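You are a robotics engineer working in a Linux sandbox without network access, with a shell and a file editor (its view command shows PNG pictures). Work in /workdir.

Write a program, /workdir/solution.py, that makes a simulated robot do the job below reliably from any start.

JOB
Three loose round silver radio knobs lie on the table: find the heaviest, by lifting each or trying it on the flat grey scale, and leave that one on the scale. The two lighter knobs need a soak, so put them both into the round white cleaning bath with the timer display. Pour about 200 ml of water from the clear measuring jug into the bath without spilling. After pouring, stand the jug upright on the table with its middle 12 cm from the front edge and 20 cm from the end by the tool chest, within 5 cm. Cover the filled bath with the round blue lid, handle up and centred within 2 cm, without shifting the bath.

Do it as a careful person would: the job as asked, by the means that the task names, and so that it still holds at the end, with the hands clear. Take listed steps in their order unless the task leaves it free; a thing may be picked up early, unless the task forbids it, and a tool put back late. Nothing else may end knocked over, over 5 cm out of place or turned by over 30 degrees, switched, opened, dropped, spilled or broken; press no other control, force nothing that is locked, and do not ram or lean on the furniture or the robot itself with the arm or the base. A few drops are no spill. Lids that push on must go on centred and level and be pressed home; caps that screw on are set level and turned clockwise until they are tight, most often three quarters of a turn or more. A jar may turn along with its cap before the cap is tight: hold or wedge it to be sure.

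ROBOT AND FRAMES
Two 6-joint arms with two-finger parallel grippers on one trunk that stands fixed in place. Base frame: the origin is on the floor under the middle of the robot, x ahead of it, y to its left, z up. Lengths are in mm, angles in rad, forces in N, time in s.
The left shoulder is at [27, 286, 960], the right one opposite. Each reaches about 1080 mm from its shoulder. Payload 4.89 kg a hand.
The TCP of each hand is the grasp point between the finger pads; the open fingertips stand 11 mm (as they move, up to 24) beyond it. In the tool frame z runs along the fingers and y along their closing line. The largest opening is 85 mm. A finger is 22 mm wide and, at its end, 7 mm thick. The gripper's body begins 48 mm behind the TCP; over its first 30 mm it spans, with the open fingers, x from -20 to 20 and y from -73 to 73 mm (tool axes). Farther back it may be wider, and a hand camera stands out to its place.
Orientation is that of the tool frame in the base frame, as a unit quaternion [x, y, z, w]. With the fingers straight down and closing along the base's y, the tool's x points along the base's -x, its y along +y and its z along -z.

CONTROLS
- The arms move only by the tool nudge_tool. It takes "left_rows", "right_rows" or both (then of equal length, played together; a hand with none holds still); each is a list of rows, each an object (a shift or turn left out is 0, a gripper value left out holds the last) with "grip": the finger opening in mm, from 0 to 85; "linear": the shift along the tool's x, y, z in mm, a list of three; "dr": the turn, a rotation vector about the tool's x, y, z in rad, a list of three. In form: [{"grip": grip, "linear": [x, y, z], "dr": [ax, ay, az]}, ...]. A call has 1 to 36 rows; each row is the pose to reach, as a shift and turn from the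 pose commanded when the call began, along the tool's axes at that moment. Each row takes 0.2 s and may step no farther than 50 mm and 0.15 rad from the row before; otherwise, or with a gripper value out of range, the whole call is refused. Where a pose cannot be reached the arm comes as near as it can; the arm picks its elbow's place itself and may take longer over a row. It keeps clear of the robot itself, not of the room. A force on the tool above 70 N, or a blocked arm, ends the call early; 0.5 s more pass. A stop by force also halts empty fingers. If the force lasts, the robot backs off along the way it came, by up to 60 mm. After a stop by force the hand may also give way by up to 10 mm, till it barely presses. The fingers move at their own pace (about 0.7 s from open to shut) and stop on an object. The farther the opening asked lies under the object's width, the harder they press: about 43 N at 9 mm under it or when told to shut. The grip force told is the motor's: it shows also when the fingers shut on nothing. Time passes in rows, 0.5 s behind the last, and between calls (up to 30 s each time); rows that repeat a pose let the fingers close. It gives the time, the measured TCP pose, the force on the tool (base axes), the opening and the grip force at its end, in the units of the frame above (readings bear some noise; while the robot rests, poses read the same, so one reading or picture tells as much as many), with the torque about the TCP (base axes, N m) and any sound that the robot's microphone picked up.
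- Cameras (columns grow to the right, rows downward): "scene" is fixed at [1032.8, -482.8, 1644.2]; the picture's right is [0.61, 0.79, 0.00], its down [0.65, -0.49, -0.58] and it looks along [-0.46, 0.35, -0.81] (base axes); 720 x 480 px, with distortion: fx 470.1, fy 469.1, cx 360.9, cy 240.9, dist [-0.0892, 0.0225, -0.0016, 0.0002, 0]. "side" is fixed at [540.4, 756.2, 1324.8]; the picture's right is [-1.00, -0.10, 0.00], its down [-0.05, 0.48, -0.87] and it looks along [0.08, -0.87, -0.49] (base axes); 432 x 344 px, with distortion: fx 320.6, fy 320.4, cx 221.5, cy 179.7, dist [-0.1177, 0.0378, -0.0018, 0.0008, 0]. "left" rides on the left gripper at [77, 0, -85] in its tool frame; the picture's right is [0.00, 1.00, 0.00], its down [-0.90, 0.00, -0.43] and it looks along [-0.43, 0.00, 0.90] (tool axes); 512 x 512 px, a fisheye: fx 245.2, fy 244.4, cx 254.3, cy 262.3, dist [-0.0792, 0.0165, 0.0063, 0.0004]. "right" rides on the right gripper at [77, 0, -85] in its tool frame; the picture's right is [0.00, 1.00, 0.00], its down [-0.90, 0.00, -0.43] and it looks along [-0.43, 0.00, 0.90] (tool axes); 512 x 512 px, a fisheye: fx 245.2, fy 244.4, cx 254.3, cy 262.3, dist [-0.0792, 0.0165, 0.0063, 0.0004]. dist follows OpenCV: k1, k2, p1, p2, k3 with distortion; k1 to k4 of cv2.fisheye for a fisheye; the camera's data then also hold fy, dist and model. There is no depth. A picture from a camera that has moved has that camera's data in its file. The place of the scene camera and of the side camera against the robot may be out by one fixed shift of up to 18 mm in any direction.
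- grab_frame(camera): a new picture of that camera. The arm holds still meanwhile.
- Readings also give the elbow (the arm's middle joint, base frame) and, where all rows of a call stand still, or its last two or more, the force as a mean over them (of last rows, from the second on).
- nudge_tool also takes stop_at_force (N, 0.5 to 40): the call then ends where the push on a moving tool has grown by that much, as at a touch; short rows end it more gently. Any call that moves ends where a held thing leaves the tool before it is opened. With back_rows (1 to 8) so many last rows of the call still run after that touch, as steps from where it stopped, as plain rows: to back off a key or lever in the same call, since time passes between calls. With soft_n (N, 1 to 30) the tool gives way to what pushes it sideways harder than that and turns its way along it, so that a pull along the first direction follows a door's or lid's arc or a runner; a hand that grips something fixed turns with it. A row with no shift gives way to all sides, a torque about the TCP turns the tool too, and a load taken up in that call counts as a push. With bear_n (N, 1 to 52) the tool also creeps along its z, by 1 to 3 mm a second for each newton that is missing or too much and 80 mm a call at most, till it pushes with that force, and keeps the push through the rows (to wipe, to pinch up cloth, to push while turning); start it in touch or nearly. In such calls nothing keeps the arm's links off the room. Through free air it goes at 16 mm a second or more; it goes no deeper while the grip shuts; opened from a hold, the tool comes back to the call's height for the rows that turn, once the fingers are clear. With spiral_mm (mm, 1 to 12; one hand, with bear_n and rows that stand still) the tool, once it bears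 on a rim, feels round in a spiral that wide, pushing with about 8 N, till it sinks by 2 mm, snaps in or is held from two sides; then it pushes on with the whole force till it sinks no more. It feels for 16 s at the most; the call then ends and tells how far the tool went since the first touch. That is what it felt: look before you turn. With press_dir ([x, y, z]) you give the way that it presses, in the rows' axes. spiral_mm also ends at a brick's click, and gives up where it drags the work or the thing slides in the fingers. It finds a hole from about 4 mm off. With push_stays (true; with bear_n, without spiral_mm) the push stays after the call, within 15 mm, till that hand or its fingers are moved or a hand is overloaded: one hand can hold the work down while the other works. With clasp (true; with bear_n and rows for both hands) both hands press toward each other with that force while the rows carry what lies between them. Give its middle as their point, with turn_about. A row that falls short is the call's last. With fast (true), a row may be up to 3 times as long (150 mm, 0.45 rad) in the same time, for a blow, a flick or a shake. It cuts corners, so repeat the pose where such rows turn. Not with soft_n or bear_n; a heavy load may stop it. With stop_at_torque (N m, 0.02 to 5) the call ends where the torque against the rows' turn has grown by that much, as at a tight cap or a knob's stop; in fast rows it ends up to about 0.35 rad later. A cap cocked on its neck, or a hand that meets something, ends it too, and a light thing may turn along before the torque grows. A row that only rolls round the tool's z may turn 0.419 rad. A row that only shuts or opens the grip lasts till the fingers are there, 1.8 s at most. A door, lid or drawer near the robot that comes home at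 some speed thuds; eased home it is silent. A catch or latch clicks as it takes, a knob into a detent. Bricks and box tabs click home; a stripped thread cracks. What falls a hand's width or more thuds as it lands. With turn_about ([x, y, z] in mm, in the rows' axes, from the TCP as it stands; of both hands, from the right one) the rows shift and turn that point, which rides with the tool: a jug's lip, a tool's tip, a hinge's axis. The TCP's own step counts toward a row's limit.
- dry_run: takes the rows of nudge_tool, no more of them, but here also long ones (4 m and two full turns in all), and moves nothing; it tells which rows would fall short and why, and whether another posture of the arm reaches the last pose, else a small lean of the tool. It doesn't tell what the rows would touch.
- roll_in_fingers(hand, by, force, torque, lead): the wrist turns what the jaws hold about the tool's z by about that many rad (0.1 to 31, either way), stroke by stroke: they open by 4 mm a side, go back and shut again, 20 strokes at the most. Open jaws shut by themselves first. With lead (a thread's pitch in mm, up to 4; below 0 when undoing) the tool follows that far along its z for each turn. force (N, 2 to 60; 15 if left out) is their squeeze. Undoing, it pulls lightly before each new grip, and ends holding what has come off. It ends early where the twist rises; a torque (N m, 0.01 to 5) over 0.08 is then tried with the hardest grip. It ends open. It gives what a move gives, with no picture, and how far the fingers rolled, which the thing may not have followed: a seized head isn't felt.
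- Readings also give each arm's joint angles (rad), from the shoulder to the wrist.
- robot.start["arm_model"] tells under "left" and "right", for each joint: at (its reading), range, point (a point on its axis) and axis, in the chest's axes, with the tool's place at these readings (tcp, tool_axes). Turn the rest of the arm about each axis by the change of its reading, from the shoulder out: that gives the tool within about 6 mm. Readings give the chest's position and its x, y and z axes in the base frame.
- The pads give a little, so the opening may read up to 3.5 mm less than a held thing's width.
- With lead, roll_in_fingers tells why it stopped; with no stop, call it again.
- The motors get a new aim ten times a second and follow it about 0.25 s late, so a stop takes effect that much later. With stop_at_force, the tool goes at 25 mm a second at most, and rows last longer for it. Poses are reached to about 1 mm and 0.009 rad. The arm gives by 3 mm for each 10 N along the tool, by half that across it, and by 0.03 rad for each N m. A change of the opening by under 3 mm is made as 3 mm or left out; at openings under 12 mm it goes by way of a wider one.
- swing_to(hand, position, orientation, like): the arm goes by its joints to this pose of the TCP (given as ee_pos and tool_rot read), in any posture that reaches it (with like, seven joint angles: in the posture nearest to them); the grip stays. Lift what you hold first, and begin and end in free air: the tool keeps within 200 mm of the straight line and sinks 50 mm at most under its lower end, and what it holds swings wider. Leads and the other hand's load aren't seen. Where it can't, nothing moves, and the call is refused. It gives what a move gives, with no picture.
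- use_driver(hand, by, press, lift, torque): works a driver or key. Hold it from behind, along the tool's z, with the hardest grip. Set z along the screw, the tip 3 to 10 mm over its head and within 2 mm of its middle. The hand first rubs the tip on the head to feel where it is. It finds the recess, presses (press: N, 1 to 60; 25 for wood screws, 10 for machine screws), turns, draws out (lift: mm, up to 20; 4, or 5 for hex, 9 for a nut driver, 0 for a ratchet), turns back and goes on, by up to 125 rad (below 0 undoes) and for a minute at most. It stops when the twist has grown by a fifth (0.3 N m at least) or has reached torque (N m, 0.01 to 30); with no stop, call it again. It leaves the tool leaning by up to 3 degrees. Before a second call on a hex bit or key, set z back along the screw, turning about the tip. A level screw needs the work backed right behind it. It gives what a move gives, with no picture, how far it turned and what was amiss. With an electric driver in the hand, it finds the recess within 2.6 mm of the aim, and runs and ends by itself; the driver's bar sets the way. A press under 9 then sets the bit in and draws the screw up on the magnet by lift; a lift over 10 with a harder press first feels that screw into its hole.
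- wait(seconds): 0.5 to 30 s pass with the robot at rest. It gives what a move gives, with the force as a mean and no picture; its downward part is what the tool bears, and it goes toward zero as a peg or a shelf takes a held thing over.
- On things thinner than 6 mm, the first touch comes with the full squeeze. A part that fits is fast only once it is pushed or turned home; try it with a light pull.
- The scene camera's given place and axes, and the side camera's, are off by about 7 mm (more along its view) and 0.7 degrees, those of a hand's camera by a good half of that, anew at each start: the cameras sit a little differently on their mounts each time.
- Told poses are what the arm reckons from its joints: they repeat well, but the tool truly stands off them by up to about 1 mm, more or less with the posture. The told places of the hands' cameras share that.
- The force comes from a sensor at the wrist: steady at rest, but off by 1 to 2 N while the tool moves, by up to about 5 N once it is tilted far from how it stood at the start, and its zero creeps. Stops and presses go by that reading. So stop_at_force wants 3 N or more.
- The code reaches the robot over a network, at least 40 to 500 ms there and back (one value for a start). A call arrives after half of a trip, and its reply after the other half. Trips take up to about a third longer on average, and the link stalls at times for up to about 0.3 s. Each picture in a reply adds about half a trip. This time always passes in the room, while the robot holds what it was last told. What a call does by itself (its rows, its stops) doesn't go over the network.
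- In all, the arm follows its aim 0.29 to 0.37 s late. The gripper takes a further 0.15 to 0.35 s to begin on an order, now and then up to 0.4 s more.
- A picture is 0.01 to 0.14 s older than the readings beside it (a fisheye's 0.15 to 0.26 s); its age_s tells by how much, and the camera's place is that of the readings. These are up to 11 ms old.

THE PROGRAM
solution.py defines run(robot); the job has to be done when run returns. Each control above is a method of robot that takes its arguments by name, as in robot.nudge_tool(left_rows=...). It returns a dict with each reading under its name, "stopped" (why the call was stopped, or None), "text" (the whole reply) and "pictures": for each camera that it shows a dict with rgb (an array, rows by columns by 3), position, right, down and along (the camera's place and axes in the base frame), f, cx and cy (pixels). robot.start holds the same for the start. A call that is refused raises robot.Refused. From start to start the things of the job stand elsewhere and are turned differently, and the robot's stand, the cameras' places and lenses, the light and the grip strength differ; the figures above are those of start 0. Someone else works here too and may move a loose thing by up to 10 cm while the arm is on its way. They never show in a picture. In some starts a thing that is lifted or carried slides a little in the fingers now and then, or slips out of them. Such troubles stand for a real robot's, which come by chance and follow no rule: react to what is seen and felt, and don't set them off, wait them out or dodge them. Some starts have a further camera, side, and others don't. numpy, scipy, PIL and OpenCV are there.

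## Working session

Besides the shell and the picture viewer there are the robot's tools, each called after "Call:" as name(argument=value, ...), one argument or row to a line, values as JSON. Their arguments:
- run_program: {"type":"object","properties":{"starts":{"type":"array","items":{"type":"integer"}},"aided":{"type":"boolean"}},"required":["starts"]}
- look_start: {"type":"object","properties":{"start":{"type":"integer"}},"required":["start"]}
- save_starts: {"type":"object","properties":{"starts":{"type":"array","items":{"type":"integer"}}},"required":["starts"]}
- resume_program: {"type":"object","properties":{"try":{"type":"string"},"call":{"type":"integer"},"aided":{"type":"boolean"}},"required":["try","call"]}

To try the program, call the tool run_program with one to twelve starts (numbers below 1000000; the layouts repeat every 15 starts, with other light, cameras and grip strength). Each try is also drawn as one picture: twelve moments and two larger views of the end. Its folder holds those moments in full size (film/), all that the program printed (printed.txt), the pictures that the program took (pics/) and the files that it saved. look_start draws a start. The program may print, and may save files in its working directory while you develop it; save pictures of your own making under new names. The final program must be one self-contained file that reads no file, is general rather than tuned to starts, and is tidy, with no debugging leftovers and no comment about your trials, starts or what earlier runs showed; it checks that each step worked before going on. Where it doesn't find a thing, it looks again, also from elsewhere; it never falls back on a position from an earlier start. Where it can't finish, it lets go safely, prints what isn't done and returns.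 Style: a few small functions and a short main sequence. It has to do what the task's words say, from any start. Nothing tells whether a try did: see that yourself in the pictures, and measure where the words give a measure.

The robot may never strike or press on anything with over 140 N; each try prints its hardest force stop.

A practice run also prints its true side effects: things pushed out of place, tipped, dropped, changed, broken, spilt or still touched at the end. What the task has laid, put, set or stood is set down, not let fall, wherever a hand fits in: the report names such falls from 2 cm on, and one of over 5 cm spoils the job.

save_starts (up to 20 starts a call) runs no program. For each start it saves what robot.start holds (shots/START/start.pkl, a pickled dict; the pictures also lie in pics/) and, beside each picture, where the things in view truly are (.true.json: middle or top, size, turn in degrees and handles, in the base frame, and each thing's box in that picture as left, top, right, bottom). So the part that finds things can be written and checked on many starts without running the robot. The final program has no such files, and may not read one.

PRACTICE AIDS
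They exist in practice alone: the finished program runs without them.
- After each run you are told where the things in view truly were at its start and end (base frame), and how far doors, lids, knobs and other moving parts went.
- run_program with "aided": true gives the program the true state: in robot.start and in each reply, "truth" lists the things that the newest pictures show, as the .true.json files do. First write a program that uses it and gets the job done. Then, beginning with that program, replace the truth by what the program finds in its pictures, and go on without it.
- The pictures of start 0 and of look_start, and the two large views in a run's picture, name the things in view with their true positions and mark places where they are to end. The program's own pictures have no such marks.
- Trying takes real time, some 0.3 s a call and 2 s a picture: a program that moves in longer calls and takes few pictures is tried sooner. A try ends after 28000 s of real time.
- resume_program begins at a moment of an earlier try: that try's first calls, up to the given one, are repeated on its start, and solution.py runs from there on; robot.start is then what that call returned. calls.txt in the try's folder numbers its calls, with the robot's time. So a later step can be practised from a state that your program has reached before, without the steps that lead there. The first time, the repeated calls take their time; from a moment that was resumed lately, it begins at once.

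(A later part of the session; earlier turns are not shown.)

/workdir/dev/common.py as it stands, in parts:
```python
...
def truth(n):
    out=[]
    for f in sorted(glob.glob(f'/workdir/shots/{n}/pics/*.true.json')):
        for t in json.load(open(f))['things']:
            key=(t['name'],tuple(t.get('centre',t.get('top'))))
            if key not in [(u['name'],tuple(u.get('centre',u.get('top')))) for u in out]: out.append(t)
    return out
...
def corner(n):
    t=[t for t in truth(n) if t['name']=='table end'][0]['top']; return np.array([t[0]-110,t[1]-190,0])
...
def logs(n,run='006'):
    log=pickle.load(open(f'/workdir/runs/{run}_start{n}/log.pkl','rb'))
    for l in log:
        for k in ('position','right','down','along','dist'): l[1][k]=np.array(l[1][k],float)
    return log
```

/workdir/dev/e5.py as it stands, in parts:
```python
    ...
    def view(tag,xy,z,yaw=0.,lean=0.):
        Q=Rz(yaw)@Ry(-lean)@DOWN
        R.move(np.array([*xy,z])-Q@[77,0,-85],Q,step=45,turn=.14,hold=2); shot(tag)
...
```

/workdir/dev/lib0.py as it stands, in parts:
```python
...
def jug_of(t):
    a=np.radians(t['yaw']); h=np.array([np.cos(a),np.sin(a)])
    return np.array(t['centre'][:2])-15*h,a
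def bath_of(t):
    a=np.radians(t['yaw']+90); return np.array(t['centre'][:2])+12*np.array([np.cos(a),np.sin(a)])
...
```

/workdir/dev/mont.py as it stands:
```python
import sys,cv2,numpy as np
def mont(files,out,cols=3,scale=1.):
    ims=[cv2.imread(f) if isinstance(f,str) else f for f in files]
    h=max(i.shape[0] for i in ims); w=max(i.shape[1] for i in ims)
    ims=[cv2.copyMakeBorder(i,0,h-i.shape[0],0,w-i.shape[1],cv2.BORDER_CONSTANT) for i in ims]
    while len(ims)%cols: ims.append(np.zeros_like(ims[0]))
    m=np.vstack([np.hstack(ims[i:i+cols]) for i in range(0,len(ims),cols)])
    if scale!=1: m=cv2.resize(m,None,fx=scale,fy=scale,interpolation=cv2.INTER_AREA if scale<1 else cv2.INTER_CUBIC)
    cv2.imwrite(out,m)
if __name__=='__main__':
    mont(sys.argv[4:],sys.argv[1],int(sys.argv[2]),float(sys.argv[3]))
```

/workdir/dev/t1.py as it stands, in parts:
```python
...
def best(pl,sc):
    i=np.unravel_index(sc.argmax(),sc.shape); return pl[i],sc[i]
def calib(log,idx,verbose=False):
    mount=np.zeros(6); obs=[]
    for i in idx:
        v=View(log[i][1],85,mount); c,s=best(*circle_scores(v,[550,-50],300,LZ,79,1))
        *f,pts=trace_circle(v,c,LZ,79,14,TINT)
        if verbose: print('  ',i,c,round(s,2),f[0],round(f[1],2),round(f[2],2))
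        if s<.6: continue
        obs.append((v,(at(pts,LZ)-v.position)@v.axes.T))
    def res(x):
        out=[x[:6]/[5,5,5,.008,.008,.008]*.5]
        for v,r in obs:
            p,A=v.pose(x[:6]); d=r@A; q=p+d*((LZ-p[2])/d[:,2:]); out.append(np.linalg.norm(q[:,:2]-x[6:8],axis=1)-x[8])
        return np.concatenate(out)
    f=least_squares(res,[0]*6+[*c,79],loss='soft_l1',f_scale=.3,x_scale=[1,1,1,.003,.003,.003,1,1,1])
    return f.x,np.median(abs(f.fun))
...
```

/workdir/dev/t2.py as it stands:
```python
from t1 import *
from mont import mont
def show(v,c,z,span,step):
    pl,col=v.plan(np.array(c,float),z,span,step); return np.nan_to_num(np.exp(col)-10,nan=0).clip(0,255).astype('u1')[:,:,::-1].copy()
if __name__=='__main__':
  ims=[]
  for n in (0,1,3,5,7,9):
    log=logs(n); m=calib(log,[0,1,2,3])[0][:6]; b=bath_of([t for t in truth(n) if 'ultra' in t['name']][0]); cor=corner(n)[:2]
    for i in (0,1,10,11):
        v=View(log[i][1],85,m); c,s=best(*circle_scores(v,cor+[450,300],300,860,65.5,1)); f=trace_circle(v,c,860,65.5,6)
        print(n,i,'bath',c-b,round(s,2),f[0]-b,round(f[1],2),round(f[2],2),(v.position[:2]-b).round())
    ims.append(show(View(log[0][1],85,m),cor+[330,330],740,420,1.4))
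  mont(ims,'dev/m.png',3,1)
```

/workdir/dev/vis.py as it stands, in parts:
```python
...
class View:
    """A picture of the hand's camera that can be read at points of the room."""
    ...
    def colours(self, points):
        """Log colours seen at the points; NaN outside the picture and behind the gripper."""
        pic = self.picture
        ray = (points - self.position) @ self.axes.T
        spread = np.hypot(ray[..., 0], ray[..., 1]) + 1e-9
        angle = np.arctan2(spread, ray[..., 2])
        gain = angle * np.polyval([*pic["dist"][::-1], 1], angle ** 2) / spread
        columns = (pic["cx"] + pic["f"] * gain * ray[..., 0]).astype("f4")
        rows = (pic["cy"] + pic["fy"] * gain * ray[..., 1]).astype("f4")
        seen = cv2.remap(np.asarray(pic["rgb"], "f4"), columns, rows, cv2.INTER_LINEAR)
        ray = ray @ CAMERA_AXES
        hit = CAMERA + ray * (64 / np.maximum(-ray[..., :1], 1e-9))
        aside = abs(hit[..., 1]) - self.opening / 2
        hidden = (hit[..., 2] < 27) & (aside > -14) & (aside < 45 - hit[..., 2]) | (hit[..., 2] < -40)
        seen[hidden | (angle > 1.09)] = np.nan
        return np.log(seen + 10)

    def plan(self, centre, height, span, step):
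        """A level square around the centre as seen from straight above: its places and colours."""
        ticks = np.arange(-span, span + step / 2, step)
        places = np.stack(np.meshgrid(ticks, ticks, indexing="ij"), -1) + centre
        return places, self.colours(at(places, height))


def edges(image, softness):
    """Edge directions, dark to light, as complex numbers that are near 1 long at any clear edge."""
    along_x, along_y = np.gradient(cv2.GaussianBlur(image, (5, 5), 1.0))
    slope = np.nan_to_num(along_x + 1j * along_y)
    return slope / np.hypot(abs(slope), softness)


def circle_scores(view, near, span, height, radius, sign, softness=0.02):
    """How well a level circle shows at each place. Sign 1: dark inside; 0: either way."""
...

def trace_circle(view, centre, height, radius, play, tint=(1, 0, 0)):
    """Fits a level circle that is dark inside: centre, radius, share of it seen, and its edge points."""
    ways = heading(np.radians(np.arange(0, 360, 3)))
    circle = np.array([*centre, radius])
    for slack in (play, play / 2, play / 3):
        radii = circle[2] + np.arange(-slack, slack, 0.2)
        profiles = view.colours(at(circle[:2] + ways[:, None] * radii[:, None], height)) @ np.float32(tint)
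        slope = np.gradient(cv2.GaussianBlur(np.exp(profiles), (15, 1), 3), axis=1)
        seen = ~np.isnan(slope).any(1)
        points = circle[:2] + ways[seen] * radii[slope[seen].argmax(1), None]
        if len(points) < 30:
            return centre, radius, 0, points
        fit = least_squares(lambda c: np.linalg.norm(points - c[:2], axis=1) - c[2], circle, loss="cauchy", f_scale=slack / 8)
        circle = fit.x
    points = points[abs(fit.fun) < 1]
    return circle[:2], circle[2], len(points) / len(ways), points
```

View /workdir/dev/m.png

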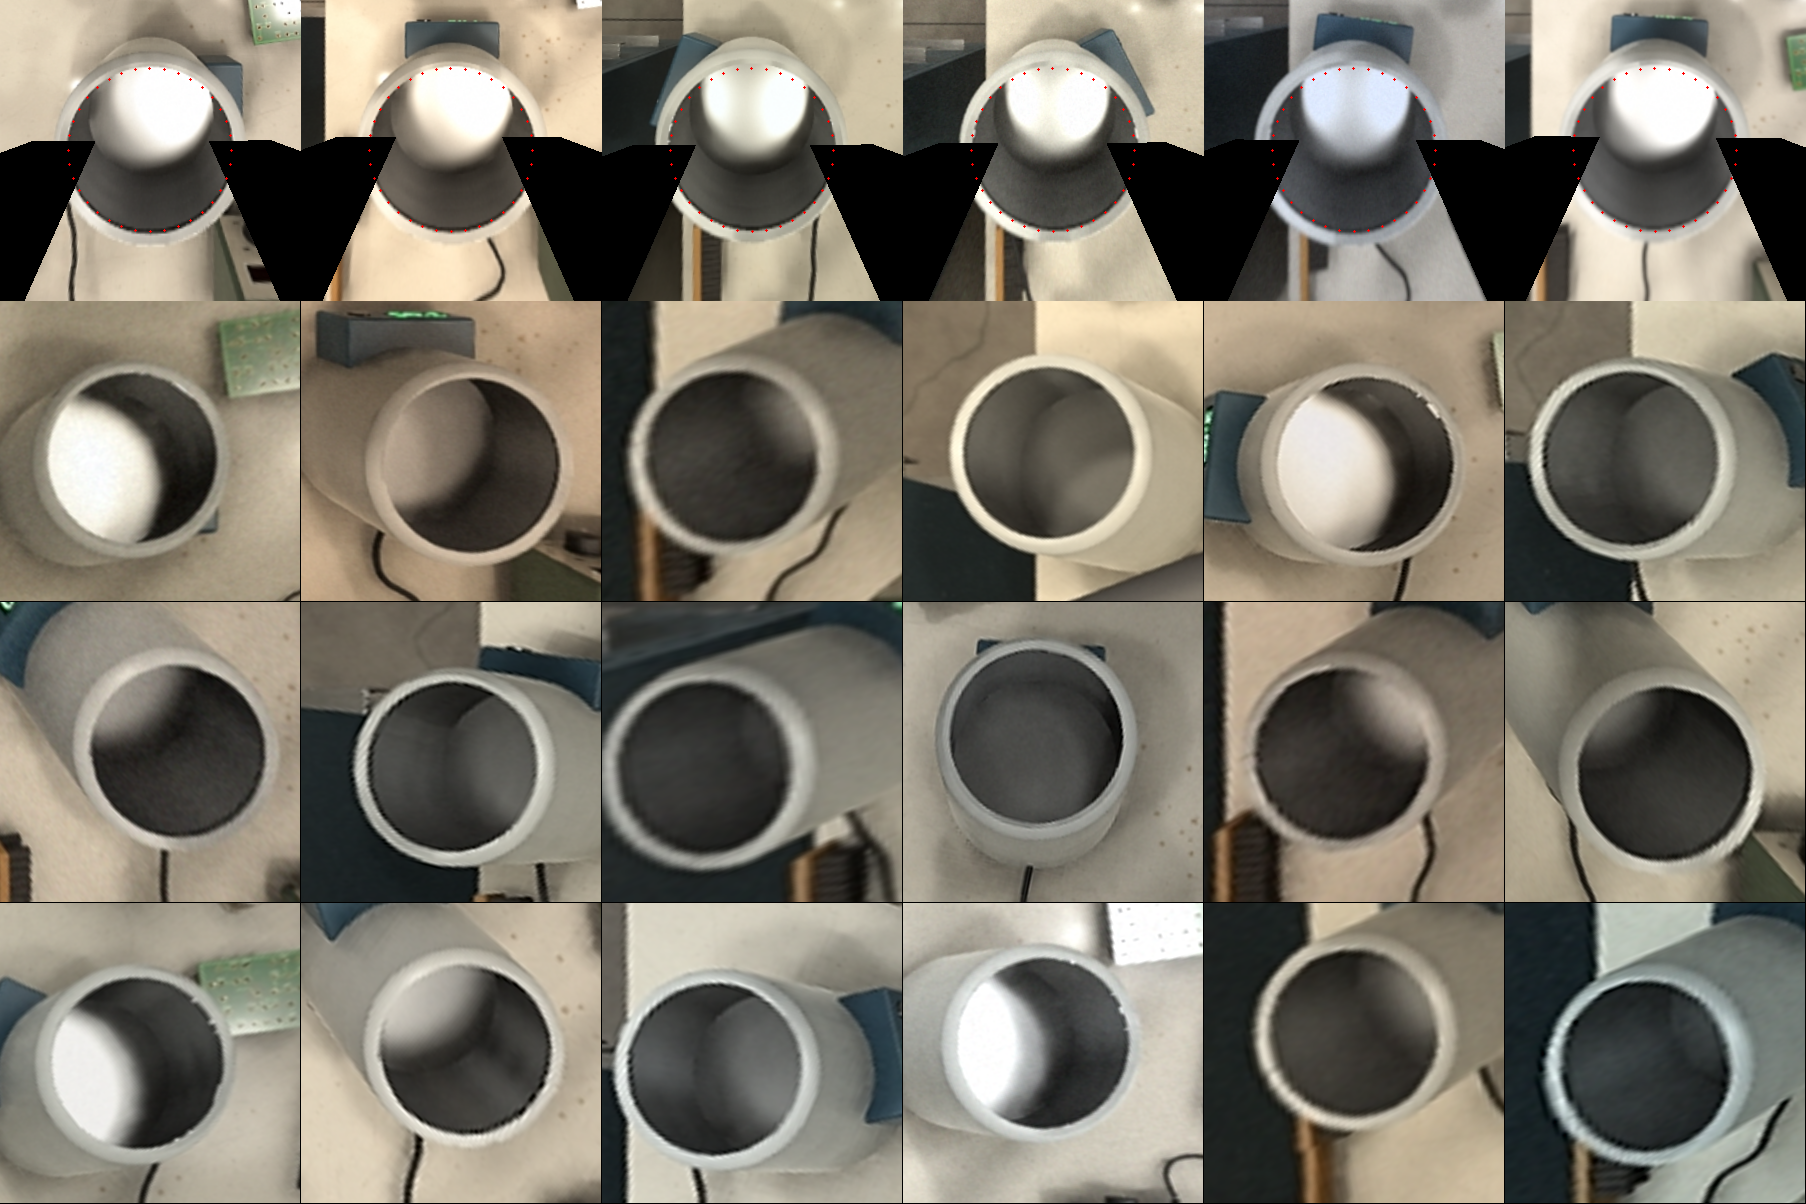

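```bash
cd /workdir && cat > dev/t4.py <<'E'
from t2 import *
def peaks(pl,sc,n,gap):
    sc=sc.copy(); out=[]
    for i in range(n):
        c,s=best(pl,sc); d=np.linalg.norm(pl-c,axis=-1); w=np.maximum(sc-.85*s,0)*(d<5); out.append(((pl*w[...,None]).sum((0,1))/w.sum(),s)); sc[d<gap]=0
    return out
def fmt(c,s): return f'({c[0]:.1f},{c[1]:.1f}) {s:.2f}'
if __name__=='__main__':
  for n in (0,1,3,5,7,9):
    log=logs(n); m=calib(log,[0,1,2,3])[0][:6]; b=bath_of([t for t in truth(n) if 'ultra' in t['name']][0]); cor=corner(n)[:2]
    j,ja=jug_of([t for t in truth(n) if 'jug' in t['name']][0])
    V=[View(l[1],85,m) for l in log]
    for i in (0,1,10):
        print(n,i,'bath',[fmt(c-b,s) for c,s in peaks(*circle_scores(V[i],cor+[450,300],300,860,65.5,0),3,10)])
    for i in (0,1,4,5,9):
        print(n,i,'jug',[fmt(c-j,s) for c,s in peaks(*circle_scores(V[i],cor+[300,300],300,790,51.5,1),3,30)])
    ks=[t for t in truth(n) if 'pulled' in t['name']]
    for idx in ([0],[1],[11],[0,1,11]):
      for r in (13.5,19.5):
        S=[circle_scores(V[i],cor+[300,300],300,759,r,0) for i in idx]; sc=sum(s for p,s in S)/len(S)
        o=[]
        for c,s in peaks(S[0][0],sc,5,20):
            k=min(ks,key=lambda k:np.linalg.norm(c-k['centre'][:2])); d=c-k['centre'][:2]
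            o.append(f"K{k['size'][0]:.0f}"+fmt(d,s) if np.linalg.norm(d)<15 else fmt(c-cor,s))
        print(n,idx,r,o)
E
python3 dev/t4.py
```

```text
0 0 bath ['(-365.4,150.5) 0.66', '(-2.1,1.0) 0.61', '(-366.7,138.2) 0.50']
0 1 bath ['(-369.8,253.8) 0.47', '(-131.7,13.0) 0.41', '(-408.1,135.1) 0.41']
0 10 bath ['(-2.0,0.2) 0.62', '(-9.8,7.2) 0.49', '(-4.1,16.9) 0.46']
0 0 jug ['(160.1,10.5) 0.83', '(2.2,2.1) 0.80', '(300.1,274.3) 0.72']
0 1 jug ['(1.6,1.0) 0.90', '(187.5,492.8) 0.78', '(138.1,4.9) 0.74']
0 4 jug ['(2.7,1.5) 0.91', '(190.4,476.2) 0.79', '(189.5,412.1) 0.78']
0 5 jug ['(1.4,0.3) 0.97', '(177.4,458.5) 0.75', '(176.9,400.2) 0.67']
0 9 jug ['(174.3,298.6) 0.53', '(130.3,-32.1) 0.51', '(-4.9,-21.9) 0.46']
0 [0] 13.5 ['(106.8,403.5) 0.98', 'K29(1.3,-0.7) 0.70', 'K29(0.3,-2.2) 0.68', '(48.3,94.0) 0.62', '(421.8,430.3) 0.54']
0 [0] 19.5 ['K41(2.5,-4.2) 0.67', '(109.2,397.0) 0.54', 'K29(-0.7,0.2) 0.51', '(0.3,291.1) 0.49', '(386.5,421.2) 0.48']
0 [1] 13.5 ['(109.8,404.9) 0.66', 'K29(0.6,-2.2) 0.63', 'K29(-4.8,-1.2) 0.61', '(41.1,570.4) 0.47', '(221.5,123.1) 0.45']
0 [1] 19.5 ['K41(-0.2,-3.8) 0.64', '(321.4,564.4) 0.50', '(138.5,417.0) 0.47', '(467.8,297.8) 0.47', 'K29(-9.4,-3.3) 0.46']
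0 [11] 13.5 ['(105.2,404.0) 0.96', 'K29(1.5,-0.7) 0.80', 'K29(1.7,1.1) 0.78', 'K41(1.6,3.7) 0.52', '(365.4,21.5) 0.45']
0 [11] 19.5 ['K41(-0.7,-3.9) 0.68', 'K29(1.1,7.1) 0.57', 'K29(0.1,4.1) 0.54', '(473.7,298.9) 0.50', '(327.5,565.6) 0.44']
0 [0, 1, 11] 13.5 ['(106.4,404.2) 0.81', 'K29(0.7,-1.4) 0.67', 'K29(1.1,0.5) 0.61', '(220.0,122.6) 0.41', 'K41(-1.1,2.0) 0.39']
0 [0, 1, 11] 19.5 ['K41(-0.4,-4.1) 0.63', 'K29(-2.8,-1.7) 0.42', '(471.3,298.4) 0.40', '(324.8,565.0) 0.40', 'K29(-0.7,4.7) 0.39']
1 0 bath ['(-3.0,2.0) 0.72', '(-397.9,184.1) 0.60', '(-407.4,182.3) 0.53']
1 1 bath ['(-419.9,282.6) 0.46', '(-447.2,166.2) 0.46', '(-435.9,166.6) 0.42']
1 10 bath ['(-1.6,0.7) 0.63', '(-50.8,-0.8) 0.45', '(-13.2,5.1) 0.45']
1 0 jug ['(203.9,-24.6) 0.82', '(344.4,239.1) 0.75', '(249.9,405.0) 0.72']
1 1 jug ['(231.3,457.0) 0.80', '(231.4,392.9) 0.76', '(184.0,-28.6) 0.75']
1 4 jug ['(226.4,444.6) 0.80', '(225.4,380.5) 0.63', '(182.0,-22.9) 0.59']
1 5 jug ['(162.2,-38.6) 0.56', '(215.9,432.6) 0.52', '(-89.2,49.5) 0.47']
1 9 jug ['(210.4,273.3) 0.63', '(51.2,152.5) 0.59', '(-87.6,-99.9) 0.56']
1 [0] 13.5 ['(129.2,401.0) 0.98', 'K29(0.2,-0.0) 0.72', 'K29(2.4,-0.5) 0.62', '(51.4,93.5) 0.51', '(422.4,430.0) 0.49']
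1 [0] 19.5 ['K41(-2.4,-3.4) 0.62', '(132.1,395.0) 0.60', '(48.4,88.7) 0.58', '(1.7,289.1) 0.51', '(386.5,422.2) 0.48']
1 [1] 13.5 ['K29(-2.2,-0.7) 0.77', 'K29(-3.3,-1.5) 0.64', '(481.8,188.9) 0.55', '(474.7,143.7) 0.54', '(41.0,570.0) 0.51']
1 [1] 19.5 ['(480.5,210.7) 0.53', 'K29(-10.6,-1.8) 0.52', '(319.1,565.2) 0.52', '(479.4,150.2) 0.49', '(480.0,183.5) 0.48']
1 [11] 13.5 ['(127.8,400.8) 0.97', 'K29(-0.7,0.5) 0.76', 'K29(2.3,1.6) 0.74', '(386.3,400.8) 0.45', '(346.7,22.0) 0.44']
1 [11] 19.5 ['K41(-2.7,-3.3) 0.69', 'K29(-6.5,5.0) 0.53', 'K29(3.3,7.7) 0.46', '(327.2,565.4) 0.45', '(276.6,69.6) 0.44']
1 [0, 1, 11] 13.5 ['(128.7,401.2) 0.73', 'K29(-0.8,-0.0) 0.71', 'K29(1.4,0.5) 0.58', '(221.1,124.0) 0.39', '(282.9,69.0) 0.35']
1 [0, 1, 11] 19.5 ['K41(-1.3,-3.6) 0.52', 'K29(-9.3,-0.3) 0.40', '(322.2,565.3) 0.40', '(130.7,394.1) 0.38', '(283.4,565.1) 0.38']
3 0 bath ['(-292.6,283.3) 0.62', '(-302.4,281.5) 0.55', '(-5.6,0.8) 0.55']
3 1 bath ['(-321.0,267.7) 0.50', '(-308.7,386.6) 0.49', '(-314.4,259.3) 0.46']
3 10 bath ['(-2.8,-0.4) 0.59', '(-14.7,-1.3) 0.46', '(-36.7,-8.1) 0.44']
3 0 jug ['(217.2,-42.4) 0.82', '(361.0,221.7) 0.72', '(265.7,323.5) 0.67']
3 1 jug ['(201.1,-46.4) 0.85', '(247.0,313.7) 0.72', '(245.4,378.0) 0.69']
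3 4 jug ['(231.7,427.4) 0.75', '(187.2,-44.6) 0.53', '(233.7,361.9) 0.53']
3 5 jug ['(167.3,-54.4) 0.54', '(0.9,-0.5) 0.46', '(223.6,415.0) 0.46']
3 9 jug ['(66.9,181.5) 0.54', '(218.1,319.4) 0.54', '(219.4,261.1) 0.53']
3 [0] 13.5 ['(123.0,403.6) 0.97', 'K29(-0.6,0.5) 0.68', 'K29(-0.9,-2.8) 0.67', 'K41(-0.2,3.4) 0.52', '(421.3,429.1) 0.51']
3 [0] 19.5 ['K41(-2.0,-5.3) 0.71', '(125.8,397.5) 0.53', 'K29(-2.6,1.8) 0.51', 'K29(-2.1,5.7) 0.47', '(427.2,364.4) 0.47']
3 [1] 13.5 ['(124.9,404.4) 0.97', 'K29(-1.8,-0.2) 0.74', '(2.2,119.9) 0.70', 'K29(-1.7,-2.0) 0.70', '(39.4,570.1) 0.50']
3 [1] 19.5 ['K41(-1.7,-3.4) 0.58', 'K29(-6.8,4.5) 0.57', '(164.1,431.2) 0.55', 'K29(-7.9,-0.0) 0.54', '(127.4,398.1) 0.51']
3 [11] 13.5 ['(122.5,404.2) 0.97', 'K29(-0.6,1.4) 0.77', 'K29(-2.5,-1.5) 0.77', '(382.0,415.9) 0.44', '(366.3,21.4) 0.43']
3 [11] 19.5 ['K41(-4.7,-4.3) 0.62', 'K29(-1.3,8.0) 0.60', 'K29(-4.2,1.9) 0.51', '(274.3,69.3) 0.46', '(324.0,565.3) 0.44']
3 [0, 1, 11] 13.5 ['(123.8,404.1) 0.95', 'K29(-1.2,0.7) 0.70', 'K29(-1.8,-2.1) 0.69', '(217.8,123.0) 0.38', '(280.0,68.1) 0.37']
3 [0, 1, 11] 19.5 ['K41(-1.6,-4.5) 0.61', 'K29(-2.0,6.5) 0.52', '(126.4,398.0) 0.47', 'K29(-5.7,0.3) 0.44', '(323.3,565.1) 0.38']
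5 0 bath ['(-299.0,277.4) 0.59', '(-4.4,3.9) 0.53', '(-289.1,273.4) 0.52']
5 1 bath ['(-301.1,381.0) 0.48', '(-344.2,255.4) 0.47', '(-336.9,263.3) 0.44']
5 10 bath ['(-1.8,1.5) 0.59', '(-41.4,12.8) 0.50', '(-22.2,-3.0) 0.47']
5 0 jug ['(154.0,40.0) 0.82', '(297.5,302.0) 0.73', '(317.6,99.6) 0.72']
5 1 jug ['(135.8,35.9) 0.83', '(181.9,391.5) 0.74', '(181.6,518.0) 0.71']
5 4 jug ['(0.9,2.6) 0.82', '(133.6,27.7) 0.80', '(178.4,366.9) 0.79']
5 5 jug ['(0.4,1.8) 0.97', '(166.0,416.6) 0.79', '(235.8,32.1) 0.68']
5 9 jug ['(117.9,-12.8) 0.58', '(0.1,-10.5) 0.41', '(161.6,315.6) 0.38']
5 [0] 13.5 ['(107.4,392.7) 0.96', 'K29(1.4,1.7) 0.75', 'K29(-0.5,0.8) 0.68', '(218.8,124.9) 0.49', '(422.0,432.3) 0.47']
5 [0] 19.5 ['K41(0.0,-0.9) 0.73', 'K29(2.8,7.3) 0.57', '(64.2,401.5) 0.50', '(224.1,122.3) 0.45', '(428.1,365.3) 0.45']
5 [1] 13.5 ['(109.3,393.4) 0.98', 'K29(-8.1,1.2) 0.75', 'K29(-0.7,1.2) 0.65', 'K41(-1.2,3.8) 0.53', '(1.6,373.8) 0.52']
5 [1] 19.5 ['K41(-3.5,-3.5) 0.63', '(112.3,388.1) 0.56', 'K29(-6.6,5.1) 0.50', 'K29(-4.5,4.6) 0.49', '(154.1,420.8) 0.47']
5 [11] 13.5 ['(107.7,393.6) 0.93', 'K29(0.0,2.3) 0.80', 'K29(1.9,3.2) 0.79', '(390.3,167.4) 0.46', '(385.3,400.5) 0.44']
5 [11] 19.5 ['K41(1.2,-2.0) 0.70', 'K29(1.9,9.5) 0.61', 'K29(-3.7,7.6) 0.55', '(386.8,172.3) 0.51', '(324.7,565.5) 0.48']
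5 [0, 1, 11] 13.5 ['(108.2,393.3) 0.95', 'K29(1.6,2.2) 0.69', 'K29(-1.2,1.3) 0.66', '(219.0,124.2) 0.43', '(280.5,70.1) 0.41']
5 [0, 1, 11] 19.5 ['K41(0.7,-1.8) 0.63', 'K29(2.2,7.5) 0.47', 'K29(-4.8,5.4) 0.42', '(225.5,122.2) 0.39', '(322.4,565.2) 0.37']
7 0 bath ['(-352.4,269.5) 0.66', '(-350.3,257.8) 0.56', '(-362.4,269.0) 0.47']
7 1 bath ['(-355.1,379.2) 0.47', '(-398.1,248.8) 0.47', '(-387.0,252.1) 0.45']
7 10 bath ['(-1.2,-2.0) 0.64', '(-52.5,5.4) 0.51', '(-60.6,13.6) 0.51']
7 0 jug ['(182.4,-3.5) 0.85', '(229.2,427.0) 0.72', '(322.5,260.4) 0.72']
7 1 jug ['(164.6,-9.4) 0.83', '(210.6,478.7) 0.83', '(211.3,350.6) 0.81']
7 4 jug ['(203.4,466.6) 0.86', '(203.2,403.5) 0.79', '(143.0,-9.4) 0.72']
7 5 jug ['(0.5,-0.8) 0.85', '(191.3,456.3) 0.74', '(137.0,-13.8) 0.63']
7 9 jug ['(190.4,300.4) 0.86', '(21.8,163.2) 0.56', '(37.7,203.1) 0.49']
7 [0] 13.5 ['(108.0,391.4) 0.96', 'K29(3.3,-2.1) 0.64', 'K29(-1.2,-2.3) 0.62', '(71.1,85.9) 0.52', '(220.6,122.3) 0.51']
7 [0] 19.5 ['(75.5,90.6) 0.79', 'K29(5.8,2.0) 0.58', 'K41(-1.3,-5.0) 0.58', '(107.1,387.2) 0.51', '(429.7,361.9) 0.44']
7 [1] 13.5 ['(109.0,392.4) 0.96', 'K29(0.0,-1.5) 0.63', 'K29(1.1,-3.9) 0.54', '(433.8,142.8) 0.50', 'K41(-4.8,0.4) 0.44']
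7 [1] 19.5 ['K41(-0.1,-3.2) 0.63', 'K29(-7.1,-0.9) 0.56', 'K29(-0.5,0.1) 0.55', '(155.8,404.3) 0.55', '(110.6,385.5) 0.55']
7 [11] 13.5 ['(106.8,390.7) 0.96', 'K29(3.4,-0.7) 0.77', 'K29(-1.5,-0.5) 0.70', '(219.7,120.3) 0.47', '(384.0,415.1) 0.45']
7 [11] 19.5 ['K41(-2.8,-3.2) 0.71', 'K29(5.5,5.0) 0.69', 'K29(-3.9,5.4) 0.51', '(323.6,565.0) 0.42', '(275.5,67.3) 0.41']
7 [0, 1, 11] 13.5 ['(108.0,391.3) 0.94', 'K29(-0.4,-1.9) 0.62', 'K29(3.2,-1.5) 0.56', '(220.1,120.8) 0.42', '(256.9,135.8) 0.37']
7 [0, 1, 11] 19.5 ['K41(-1.6,-3.7) 0.60', 'K29(4.9,1.5) 0.49', 'K29(-6.4,-0.6) 0.43', '(109.6,385.3) 0.41', '(322.8,565.2) 0.39']
9 0 bath ['(-5.9,1.9) 0.63', '(-14.7,7.0) 0.49', '(-339.1,194.4) 0.48']
9 1 bath ['(-7.5,-0.7) 0.54', '(-21.3,-0.4) 0.48', '(-309.5,298.7) 0.44']
9 10 bath ['(-3.3,-0.5) 0.68', '(-57.3,5.0) 0.45', '(-63.9,20.6) 0.44']
9 0 jug ['(203.5,23.6) 0.85', '(250.7,454.2) 0.78', '(251.9,387.5) 0.76']
9 1 jug ['(232.3,507.2) 0.82', '(181.9,21.4) 0.76', '(231.9,442.6) 0.75']
9 4 jug ['(225.9,485.6) 0.82', '(224.4,423.5) 0.76', '(287.8,83.7) 0.74']
9 5 jug ['(2.1,-1.0) 0.75', '(165.9,-0.1) 0.68', '(217.8,477.5) 0.62']
9 9 jug ['(211.6,313.5) 0.71', '(-92.6,-83.1) 0.50', '(-35.2,-86.1) 0.44']
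9 [0] 13.5 ['(66.3,400.7) 0.96', 'K29(-0.0,-2.0) 0.56', '(419.8,428.7) 0.52', '(31.8,85.1) 0.52', 'K29(2.4,-5.7) 0.52']
9 [0] 19.5 ['(35.9,89.2) 0.82', 'K41(-3.6,-6.0) 0.61', '(65.0,397.5) 0.60', '(386.2,419.8) 0.52', '(373.7,129.9) 0.52']
9 [1] 13.5 ['(68.4,401.9) 0.95', '(362.9,181.7) 0.68', '(366.0,216.4) 0.58', 'K29(0.3,-3.0) 0.57', 'K29(-3.5,-3.6) 0.54']
9 [1] 19.5 ['(318.3,562.1) 0.53', '(114.4,409.6) 0.51', '(69.6,394.8) 0.51', '(357.4,143.2) 0.50', '(299.0,350.9) 0.48']
9 [11] 13.5 ['K29(1.7,0.1) 0.73', 'K29(1.2,-2.3) 0.71', '(93.2,392.0) 0.49', '(384.8,400.6) 0.45', '(371.0,423.8) 0.42']
9 [11] 19.5 ['K41(-3.4,-3.6) 0.71', 'K29(6.5,2.0) 0.60', 'K29(-0.9,-1.1) 0.53', '(325.6,563.8) 0.47', '(380.8,407.3) 0.44']
9 [0, 1, 11] 13.5 ['(67.9,401.1) 0.71', 'K29(0.3,-2.5) 0.53', 'K29(0.7,-1.3) 0.49', '(220.3,122.5) 0.42', '(256.2,135.5) 0.36']
9 [0, 1, 11] 19.5 ['K41(-3.0,-4.4) 0.57', 'K29(1.5,1.8) 0.43', 'K29(-2.7,-4.6) 0.43', '(322.6,563.1) 0.41', '(282.3,563.1) 0.39']
```

```bash
cd /workdir && cat > dev/t5.py <<'E'
from t4 import *
ims=[]
for n in (0,1,3,5,7,9):
    log=logs(n); m=calib(log,[0,1,2,3])[0][:6]
    ks=[t for t in truth(n) if 'pulled' in t['name']]
    row=[show(View(log[11][1],85,m),k['centre'][:2],759,35,.35) for k in ks]
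    for i,l in enumerate(log):
        if l[0] in('knob','at'): row.append(show(View(l[1],61 if i<15 else 49,m),l[2][:2],759,35,.35))
    ims+=row[:9]
mont(ims,'dev/m.png',9,1)
E
python3 dev/t5.py
```

```text
(no output)
```

View /workdir/dev/m.png

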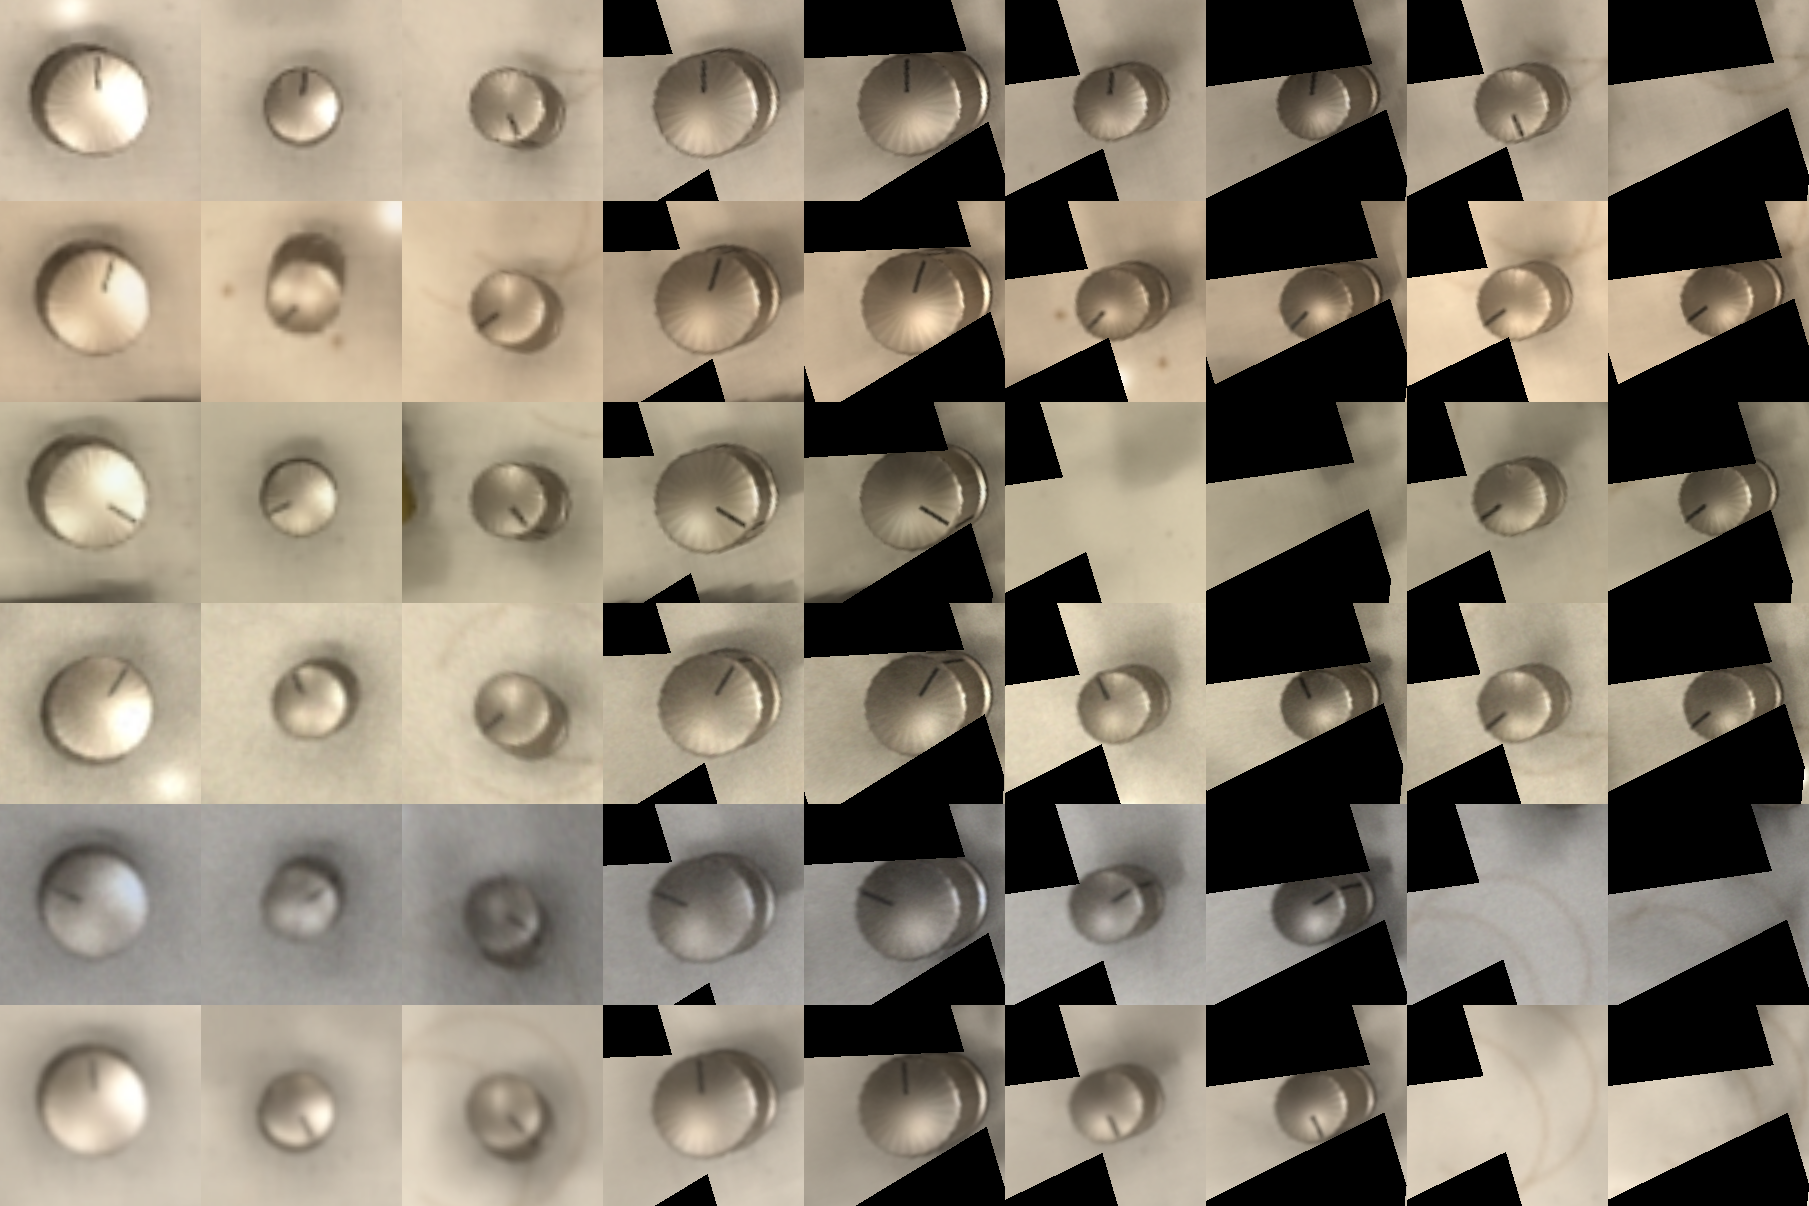

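```bash
cd /workdir && python3 - <<'E'
s=open('dev/vis.py').read()
i=s.index('def edges'); j=s.index('def trace_circle')
s=s[:i]+'''def edges(image, softness=0.012):
    """Strength (near 1 on any clear edge) and direction (dark to light) of the edges in an image."""
    along_x, along_y = np.nan_to_num(np.gradient(cv2.GaussianBlur(image, (5, 5), 1.0)))
    slope = np.hypot(along_x, along_y)
    return slope ** 2 / (cv2.dilate(slope, np.ones((5, 5))) ** 2 + softness ** 2), np.arctan2(along_y, along_x)


def circle_scores(view, near, span, height, radius, dark, softness=0.012):
    """How well a level circle shows at each place, from 0 to 1; a dark one has to be dark inside."""
    step = min(radius / 16, 2)
    places, colours = view.plan(near, height, span + radius, step)
    strength, direction = edges(colours[..., :2].mean(-1), softness)
    ticks = np.arange(-round(radius / step) - 2, round(radius / step) + 3)
    offset = ticks[:, None] + 1j * ticks
    ring = np.maximum(1.2 - abs(abs(offset) - radius / step), 0)
    orders = (1, 2, 3, 5) if dark else (2, 4, 6)
    scores = sum(cv2.filter2D(strength * wave(k * direction), -1, ring * wave(k * np.angle(offset)), borderType=cv2.BORDER_CONSTANT)
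                 for k in orders for wave in (np.cos, np.sin))
    return places, scores / ring.sum() / len(orders)


'''+s[j:]
s=s.replace("(hit[..., 2] < 27) & (aside > -14)","(hit[..., 2] < 27) & (aside > -4 - self.opening / 8)")
open('dev/vis.py','w').write(s)
s=open('dev/t1.py').read().replace('LZ=743','LZ=746'); open('dev/t1.py','w').write(s)
E
cat > dev/t6.py <<'E'
from t4 import *
def sep(pl,sc,targets,tol,excl):
    sc=sc.copy(); out=[]
    for t in targets:
        d=np.linalg.norm(pl-t,axis=-1); (c,s),=peaks(pl,np.where(d<tol,sc+1e-6,0).clip(0)+1e-9*(d<tol),1,1); out.append(fmt(c-t,s))
    for t,r in excl: sc[np.linalg.norm(pl-t,axis=-1)<r]=0
    c,s=best(pl,sc); return ' '.join(out)+f' /{s:.2f}'
if __name__=='__main__':
  for n in (0,1,3,5,7,9):
    log=logs(n); m=calib(log,[0,1,2,3])[0][:6]; b=bath_of([t for t in truth(n) if 'ultra' in t['name']][0]); cor=corner(n)[:2]
    j,ja=jug_of([t for t in truth(n) if 'jug' in t['name']][0])
    V=[View(l[1],85,m) for l in log]
    print(n,'bath',[sep(*circle_scores(V[i],cor+[450,300],300,860,65.5,0),[b],10,[(b,10)]) for i in (0,10)])
    print(n,'jug',[sep(*circle_scores(V[i],cor+[300,300],300,790,51.5,1),[j],15,[(j,30)]) for i in (1,5,7)])
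    ks=[np.array(t['centre'][:2]) for t in truth(n) if 'pulled' in t['name']]
    for z,rb,rs,dark in ((759,17.7,12.3,0),(752,21,15,1)):
      print(n,z,[sep(*circle_scores(V[i],cor+[300,300],300,z,r,dark),kk,8,[(k,25) for k in ks]+[(cor+[105,398],50)]) for i in (0,11) for r,kk in((rb,ks[:1]),(rs,ks[1:]))])
E
time python3 dev/t6.py
```

```text
0 bath ['(1.9,0.6) 0.38 /0.30', '(2.1,1.1) 0.34 /0.18']
0 jug ['(3.2,2.4) 0.50 /0.23', '(2.8,1.0) 0.66 /0.23', '(1.7,-0.6) 0.54 /0.26']
0 759 ['(3.7,-1.9) 0.53 /0.25', '(3.4,0.0) 0.28 (4.7,1.0) 0.31 /0.38', '(3.4,-0.4) 0.48 /0.23', '(3.2,0.8) 0.40 (3.9,2.0) 0.34 /0.22']
0 752 ['(2.8,-3.8) 0.29 /0.24', '(4.1,-0.8) 0.38 (3.8,1.2) 0.50 /0.27', '(2.6,-1.9) 0.23 /0.29', '(4.1,1.7) 0.42 (3.0,1.5) 0.32 /0.28']
1 bath ['(5.7,6.5) 0.31 /0.31', '(-4.3,3.4) 0.22 /0.26']
1 jug ['(4.9,7.2) 0.19 /0.26', '(5.1,0.1) 0.19 /0.20', '(-4.5,-1.3) 0.15 /0.34']
1 759 ['(-0.2,6.0) 0.42 /0.30', '(2.7,5.4) 0.33 (-0.5,2.7) 0.27 /0.27', '(0.3,4.3) 0.44 /0.24', '(3.8,2.9) 0.30 (-0.6,0.1) 0.35 /0.26']
1 752 ['(-1.1,3.2) 0.29 /0.27', '(-0.9,3.9) 0.32 (-0.1,3.5) 0.40 /0.29', '(-0.5,2.5) 0.23 /0.24', '(-1.7,3.8) 0.34 (0.3,2.9) 0.34 /0.30']
3 bath ['(-3.3,-2.0) 0.29 /0.35', '(1.4,-0.2) 0.25 /0.20']
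3 jug ['(10.3,10.2) 0.19 /0.31', '(3.0,-0.7) 0.30 /0.19', '(4.8,4.7) 0.33 /0.28']
3 759 ['(-1.1,-1.1) 0.43 /0.25', '(-0.7,-3.4) 0.26 (-0.5,-0.7) 0.28 /0.24', '(-1.0,-0.9) 0.46 /0.20', '(-1.4,-0.3) 0.43 (-1.0,-0.3) 0.35 /0.25']
3 752 ['(-1.2,-2.8) 0.31 /0.23', '(-0.4,-0.8) 0.41 (-0.3,0.7) 0.45 /0.29', '(-2.4,-2.8) 0.25 /0.22', '(-1.1,-0.3) 0.32 (-1.5,-1.8) 0.30 /0.29']
5 bath ['(-4.1,-4.1) 0.28 /0.31', '(5.1,3.1) 0.22 /0.21']
5 jug ['(0.1,13.1) 0.19 /0.32', '(-3.8,4.3) 0.35 /0.27', '(-0.8,9.2) 0.33 /0.25']
5 759 ['(-4.5,4.9) 0.32 /0.28', '(-5.0,3.1) 0.29 (-5.3,3.1) 0.29 /0.23', '(-4.0,4.6) 0.34 /0.21', '(-4.9,2.6) 0.44 (-5.8,0.8) 0.35 /0.26']
5 752 ['(-4.5,3.7) 0.32 /0.26', '(-5.0,4.2) 0.38 (-4.9,4.1) 0.43 /0.35', '(-3.7,2.8) 0.26 /0.29', '(-4.9,3.5) 0.36 (-3.9,5.4) 0.32 /0.31']
7 bath ['(0.9,-8.1) 0.24 /0.34', '(7.2,-4.5) 0.25 /0.27']
7 jug ['(0.1,-12.3) 0.30 /0.31', '(-0.6,-4.9) 0.32 /0.27', '(8.1,-0.4) 0.35 /0.30']
7 759 ['(2.4,-7.0) 0.26 /0.44', '(1.8,-6.3) 0.21 (3.1,-6.1) 0.25 /0.29', '(2.4,-5.7) 0.44 /0.22', '(1.7,-6.3) 0.35 (2.6,-6.9) 0.32 /0.23']
7 752 ['(1.8,-7.2) 0.21 /0.30', '(1.6,-6.8) 0.27 (4.2,-6.5) 0.39 /0.35', '(-4.3,-5.2) 0.23 /0.25', '(1.4,-5.7) 0.34 (-0.1,-7.5) 0.30 /0.32']
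9 bath ['(-0.3,0.1) 0.44 /0.27', '(0.7,-2.2) 0.44 /0.24']
9 jug ['(5.5,-4.0) 0.30 /0.27', '(5.8,-3.1) 0.56 /0.27', '(3.7,-3.5) 0.55 /0.33']
9 759 ['(4.5,-5.4) 0.36 /0.51', '(-3.4,-5.0) 0.19 (4.3,-2.8) 0.23 /0.49', '(3.7,-3.7) 0.38 /0.22', '(5.4,-5.0) 0.36 (6.8,-2.9) 0.41 /0.25']
9 752 ['(2.7,-6.6) 0.25 /0.33', '(4.6,-6.2) 0.30 (6.3,-4.2) 0.40 /0.37', '(-3.7,-1.6) 0.25 /0.28', '(5.8,-3.9) 0.45 (6.5,-2.3) 0.39 /0.31']
real	0m31.743s
user	0m26.292s
sys	0m1.786s
```

```bash
cd /workdir && sed -i 's/if s<.6: continue/if f[2]<.5: print("skip",i,s); continue/' dev/t1.py && time python3 dev/t6.py
```

```text
0 bath ['(3.0,-0.3) 0.35 /0.31', '(-2.6,0.5) 0.26 /0.18']
0 jug ['(1.0,-0.1) 0.49 /0.23', '(1.4,0.5) 0.68 /0.24', '(1.3,-0.4) 0.53 /0.24']
0 759 ['(1.6,-1.3) 0.52 /0.25', '(1.5,-0.3) 0.29 (3.1,0.2) 0.29 /0.38', '(1.7,-0.5) 0.49 /0.24', '(1.4,-0.4) 0.35 (2.0,-0.6) 0.32 /0.22']
0 752 ['(0.6,-3.8) 0.31 /0.25', '(2.0,-1.3) 0.36 (1.6,0.2) 0.48 /0.27', '(0.9,-2.4) 0.27 /0.27', '(2.2,0.4) 0.44 (0.9,-1.2) 0.31 /0.28']
1 bath ['(0.7,1.5) 0.43 /0.30', '(2.7,0.3) 0.28 /0.23']
1 jug ['(8.1,5.2) 0.20 /0.27', '(5.9,0.3) 0.31 /0.22', '(5.6,7.1) 0.24 /0.32']
1 759 ['(1.5,-0.5) 0.46 /0.30', '(1.2,0.3) 0.40 (2.1,-0.1) 0.29 /0.26', '(1.1,0.1) 0.47 /0.22', '(0.7,1.1) 0.42 (2.2,0.5) 0.39 /0.25']
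1 752 ['(0.3,-2.7) 0.30 /0.27', '(-1.7,-0.9) 0.34 (1.9,1.0) 0.44 /0.29', '(-6.1,1.9) 0.25 /0.24', '(2.8,-0.2) 0.35 (2.0,2.1) 0.32 /0.30']
3 bath ['(-3.3,-2.0) 0.29 /0.35', '(1.4,-0.2) 0.25 /0.20']
3 jug ['(10.3,10.2) 0.19 /0.31', '(3.0,-0.7) 0.30 /0.19', '(4.8,4.7) 0.33 /0.28']
3 759 ['(-1.1,-1.1) 0.43 /0.25', '(-0.7,-3.4) 0.26 (-0.5,-0.7) 0.28 /0.24', '(-1.0,-0.9) 0.46 /0.20', '(-1.4,-0.3) 0.43 (-1.0,-0.3) 0.35 /0.25']
3 752 ['(-1.2,-2.8) 0.31 /0.23', '(-0.4,-0.8) 0.41 (-0.3,0.7) 0.45 /0.29', '(-2.4,-2.8) 0.25 /0.22', '(-1.1,-0.3) 0.32 (-1.5,-1.8) 0.30 /0.29']
5 bath ['(-1.7,0.1) 0.31 /0.28', '(1.1,1.1) 0.30 /0.18']
5 jug ['(-0.9,0.7) 0.20 /0.31', '(-0.1,1.6) 0.68 /0.25', '(0.3,2.4) 0.50 /0.28']
5 759 ['(1.8,0.5) 0.33 /0.20', '(0.1,0.5) 0.31 (2.1,1.2) 0.30 /0.23', '(1.7,0.6) 0.36 /0.21', '(-0.6,1.9) 0.44 (1.9,1.3) 0.37 /0.26']
5 752 ['(1.8,-0.1) 0.36 /0.26', '(0.6,1.8) 0.42 (2.0,1.9) 0.45 /0.35', '(1.8,0.1) 0.29 /0.27', '(0.1,2.4) 0.39 (-0.1,0.4) 0.34 /0.30']
7 bath ['(-1.4,-1.6) 0.24 /0.32', '(3.6,-2.2) 0.28 /0.23']
7 jug ['(-1.0,-5.3) 0.35 /0.32', '(-0.3,-0.4) 0.37 /0.26', '(5.5,3.6) 0.34 /0.31']
7 759 ['(1.7,-1.7) 0.26 /0.44', '(0.6,-3.5) 0.22 (2.8,-0.9) 0.26 /0.29', '(0.9,-0.8) 0.43 /0.23', '(0.0,-1.0) 0.35 (2.3,-1.7) 0.36 /0.23']
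7 752 ['(1.7,-3.4) 0.26 /0.30', '(0.5,-1.3) 0.28 (4.1,-0.9) 0.39 /0.34', '(-6.0,-2.0) 0.24 /0.24', '(-0.1,-0.3) 0.35 (0.0,-1.6) 0.32 /0.32']
9 bath ['(-3.7,0.5) 0.42 /0.28', '(0.7,-1.1) 0.34 /0.26']
9 jug ['(0.3,-2.5) 0.30 /0.27', '(2.8,-0.6) 0.49 /0.25', '(1.8,0.2) 0.51 /0.33']
9 759 ['(0.7,-2.0) 0.35 /0.51', '(1.4,-7.2) 0.32 (1.1,-4.1) 0.25 /0.50', '(0.5,-1.3) 0.38 /0.23', '(0.9,-2.4) 0.32 (1.0,-1.6) 0.36 /0.25']
9 752 ['(-0.2,-4.5) 0.25 /0.33', '(1.2,-3.5) 0.40 (1.4,-1.0) 0.38 /0.37', '(-7.2,0.7) 0.25 /0.27', '(1.5,-1.1) 0.44 (0.4,-0.6) 0.35 /0.30']
real	0m28.261s
user	0m25.423s
sys	0m1.669s
```

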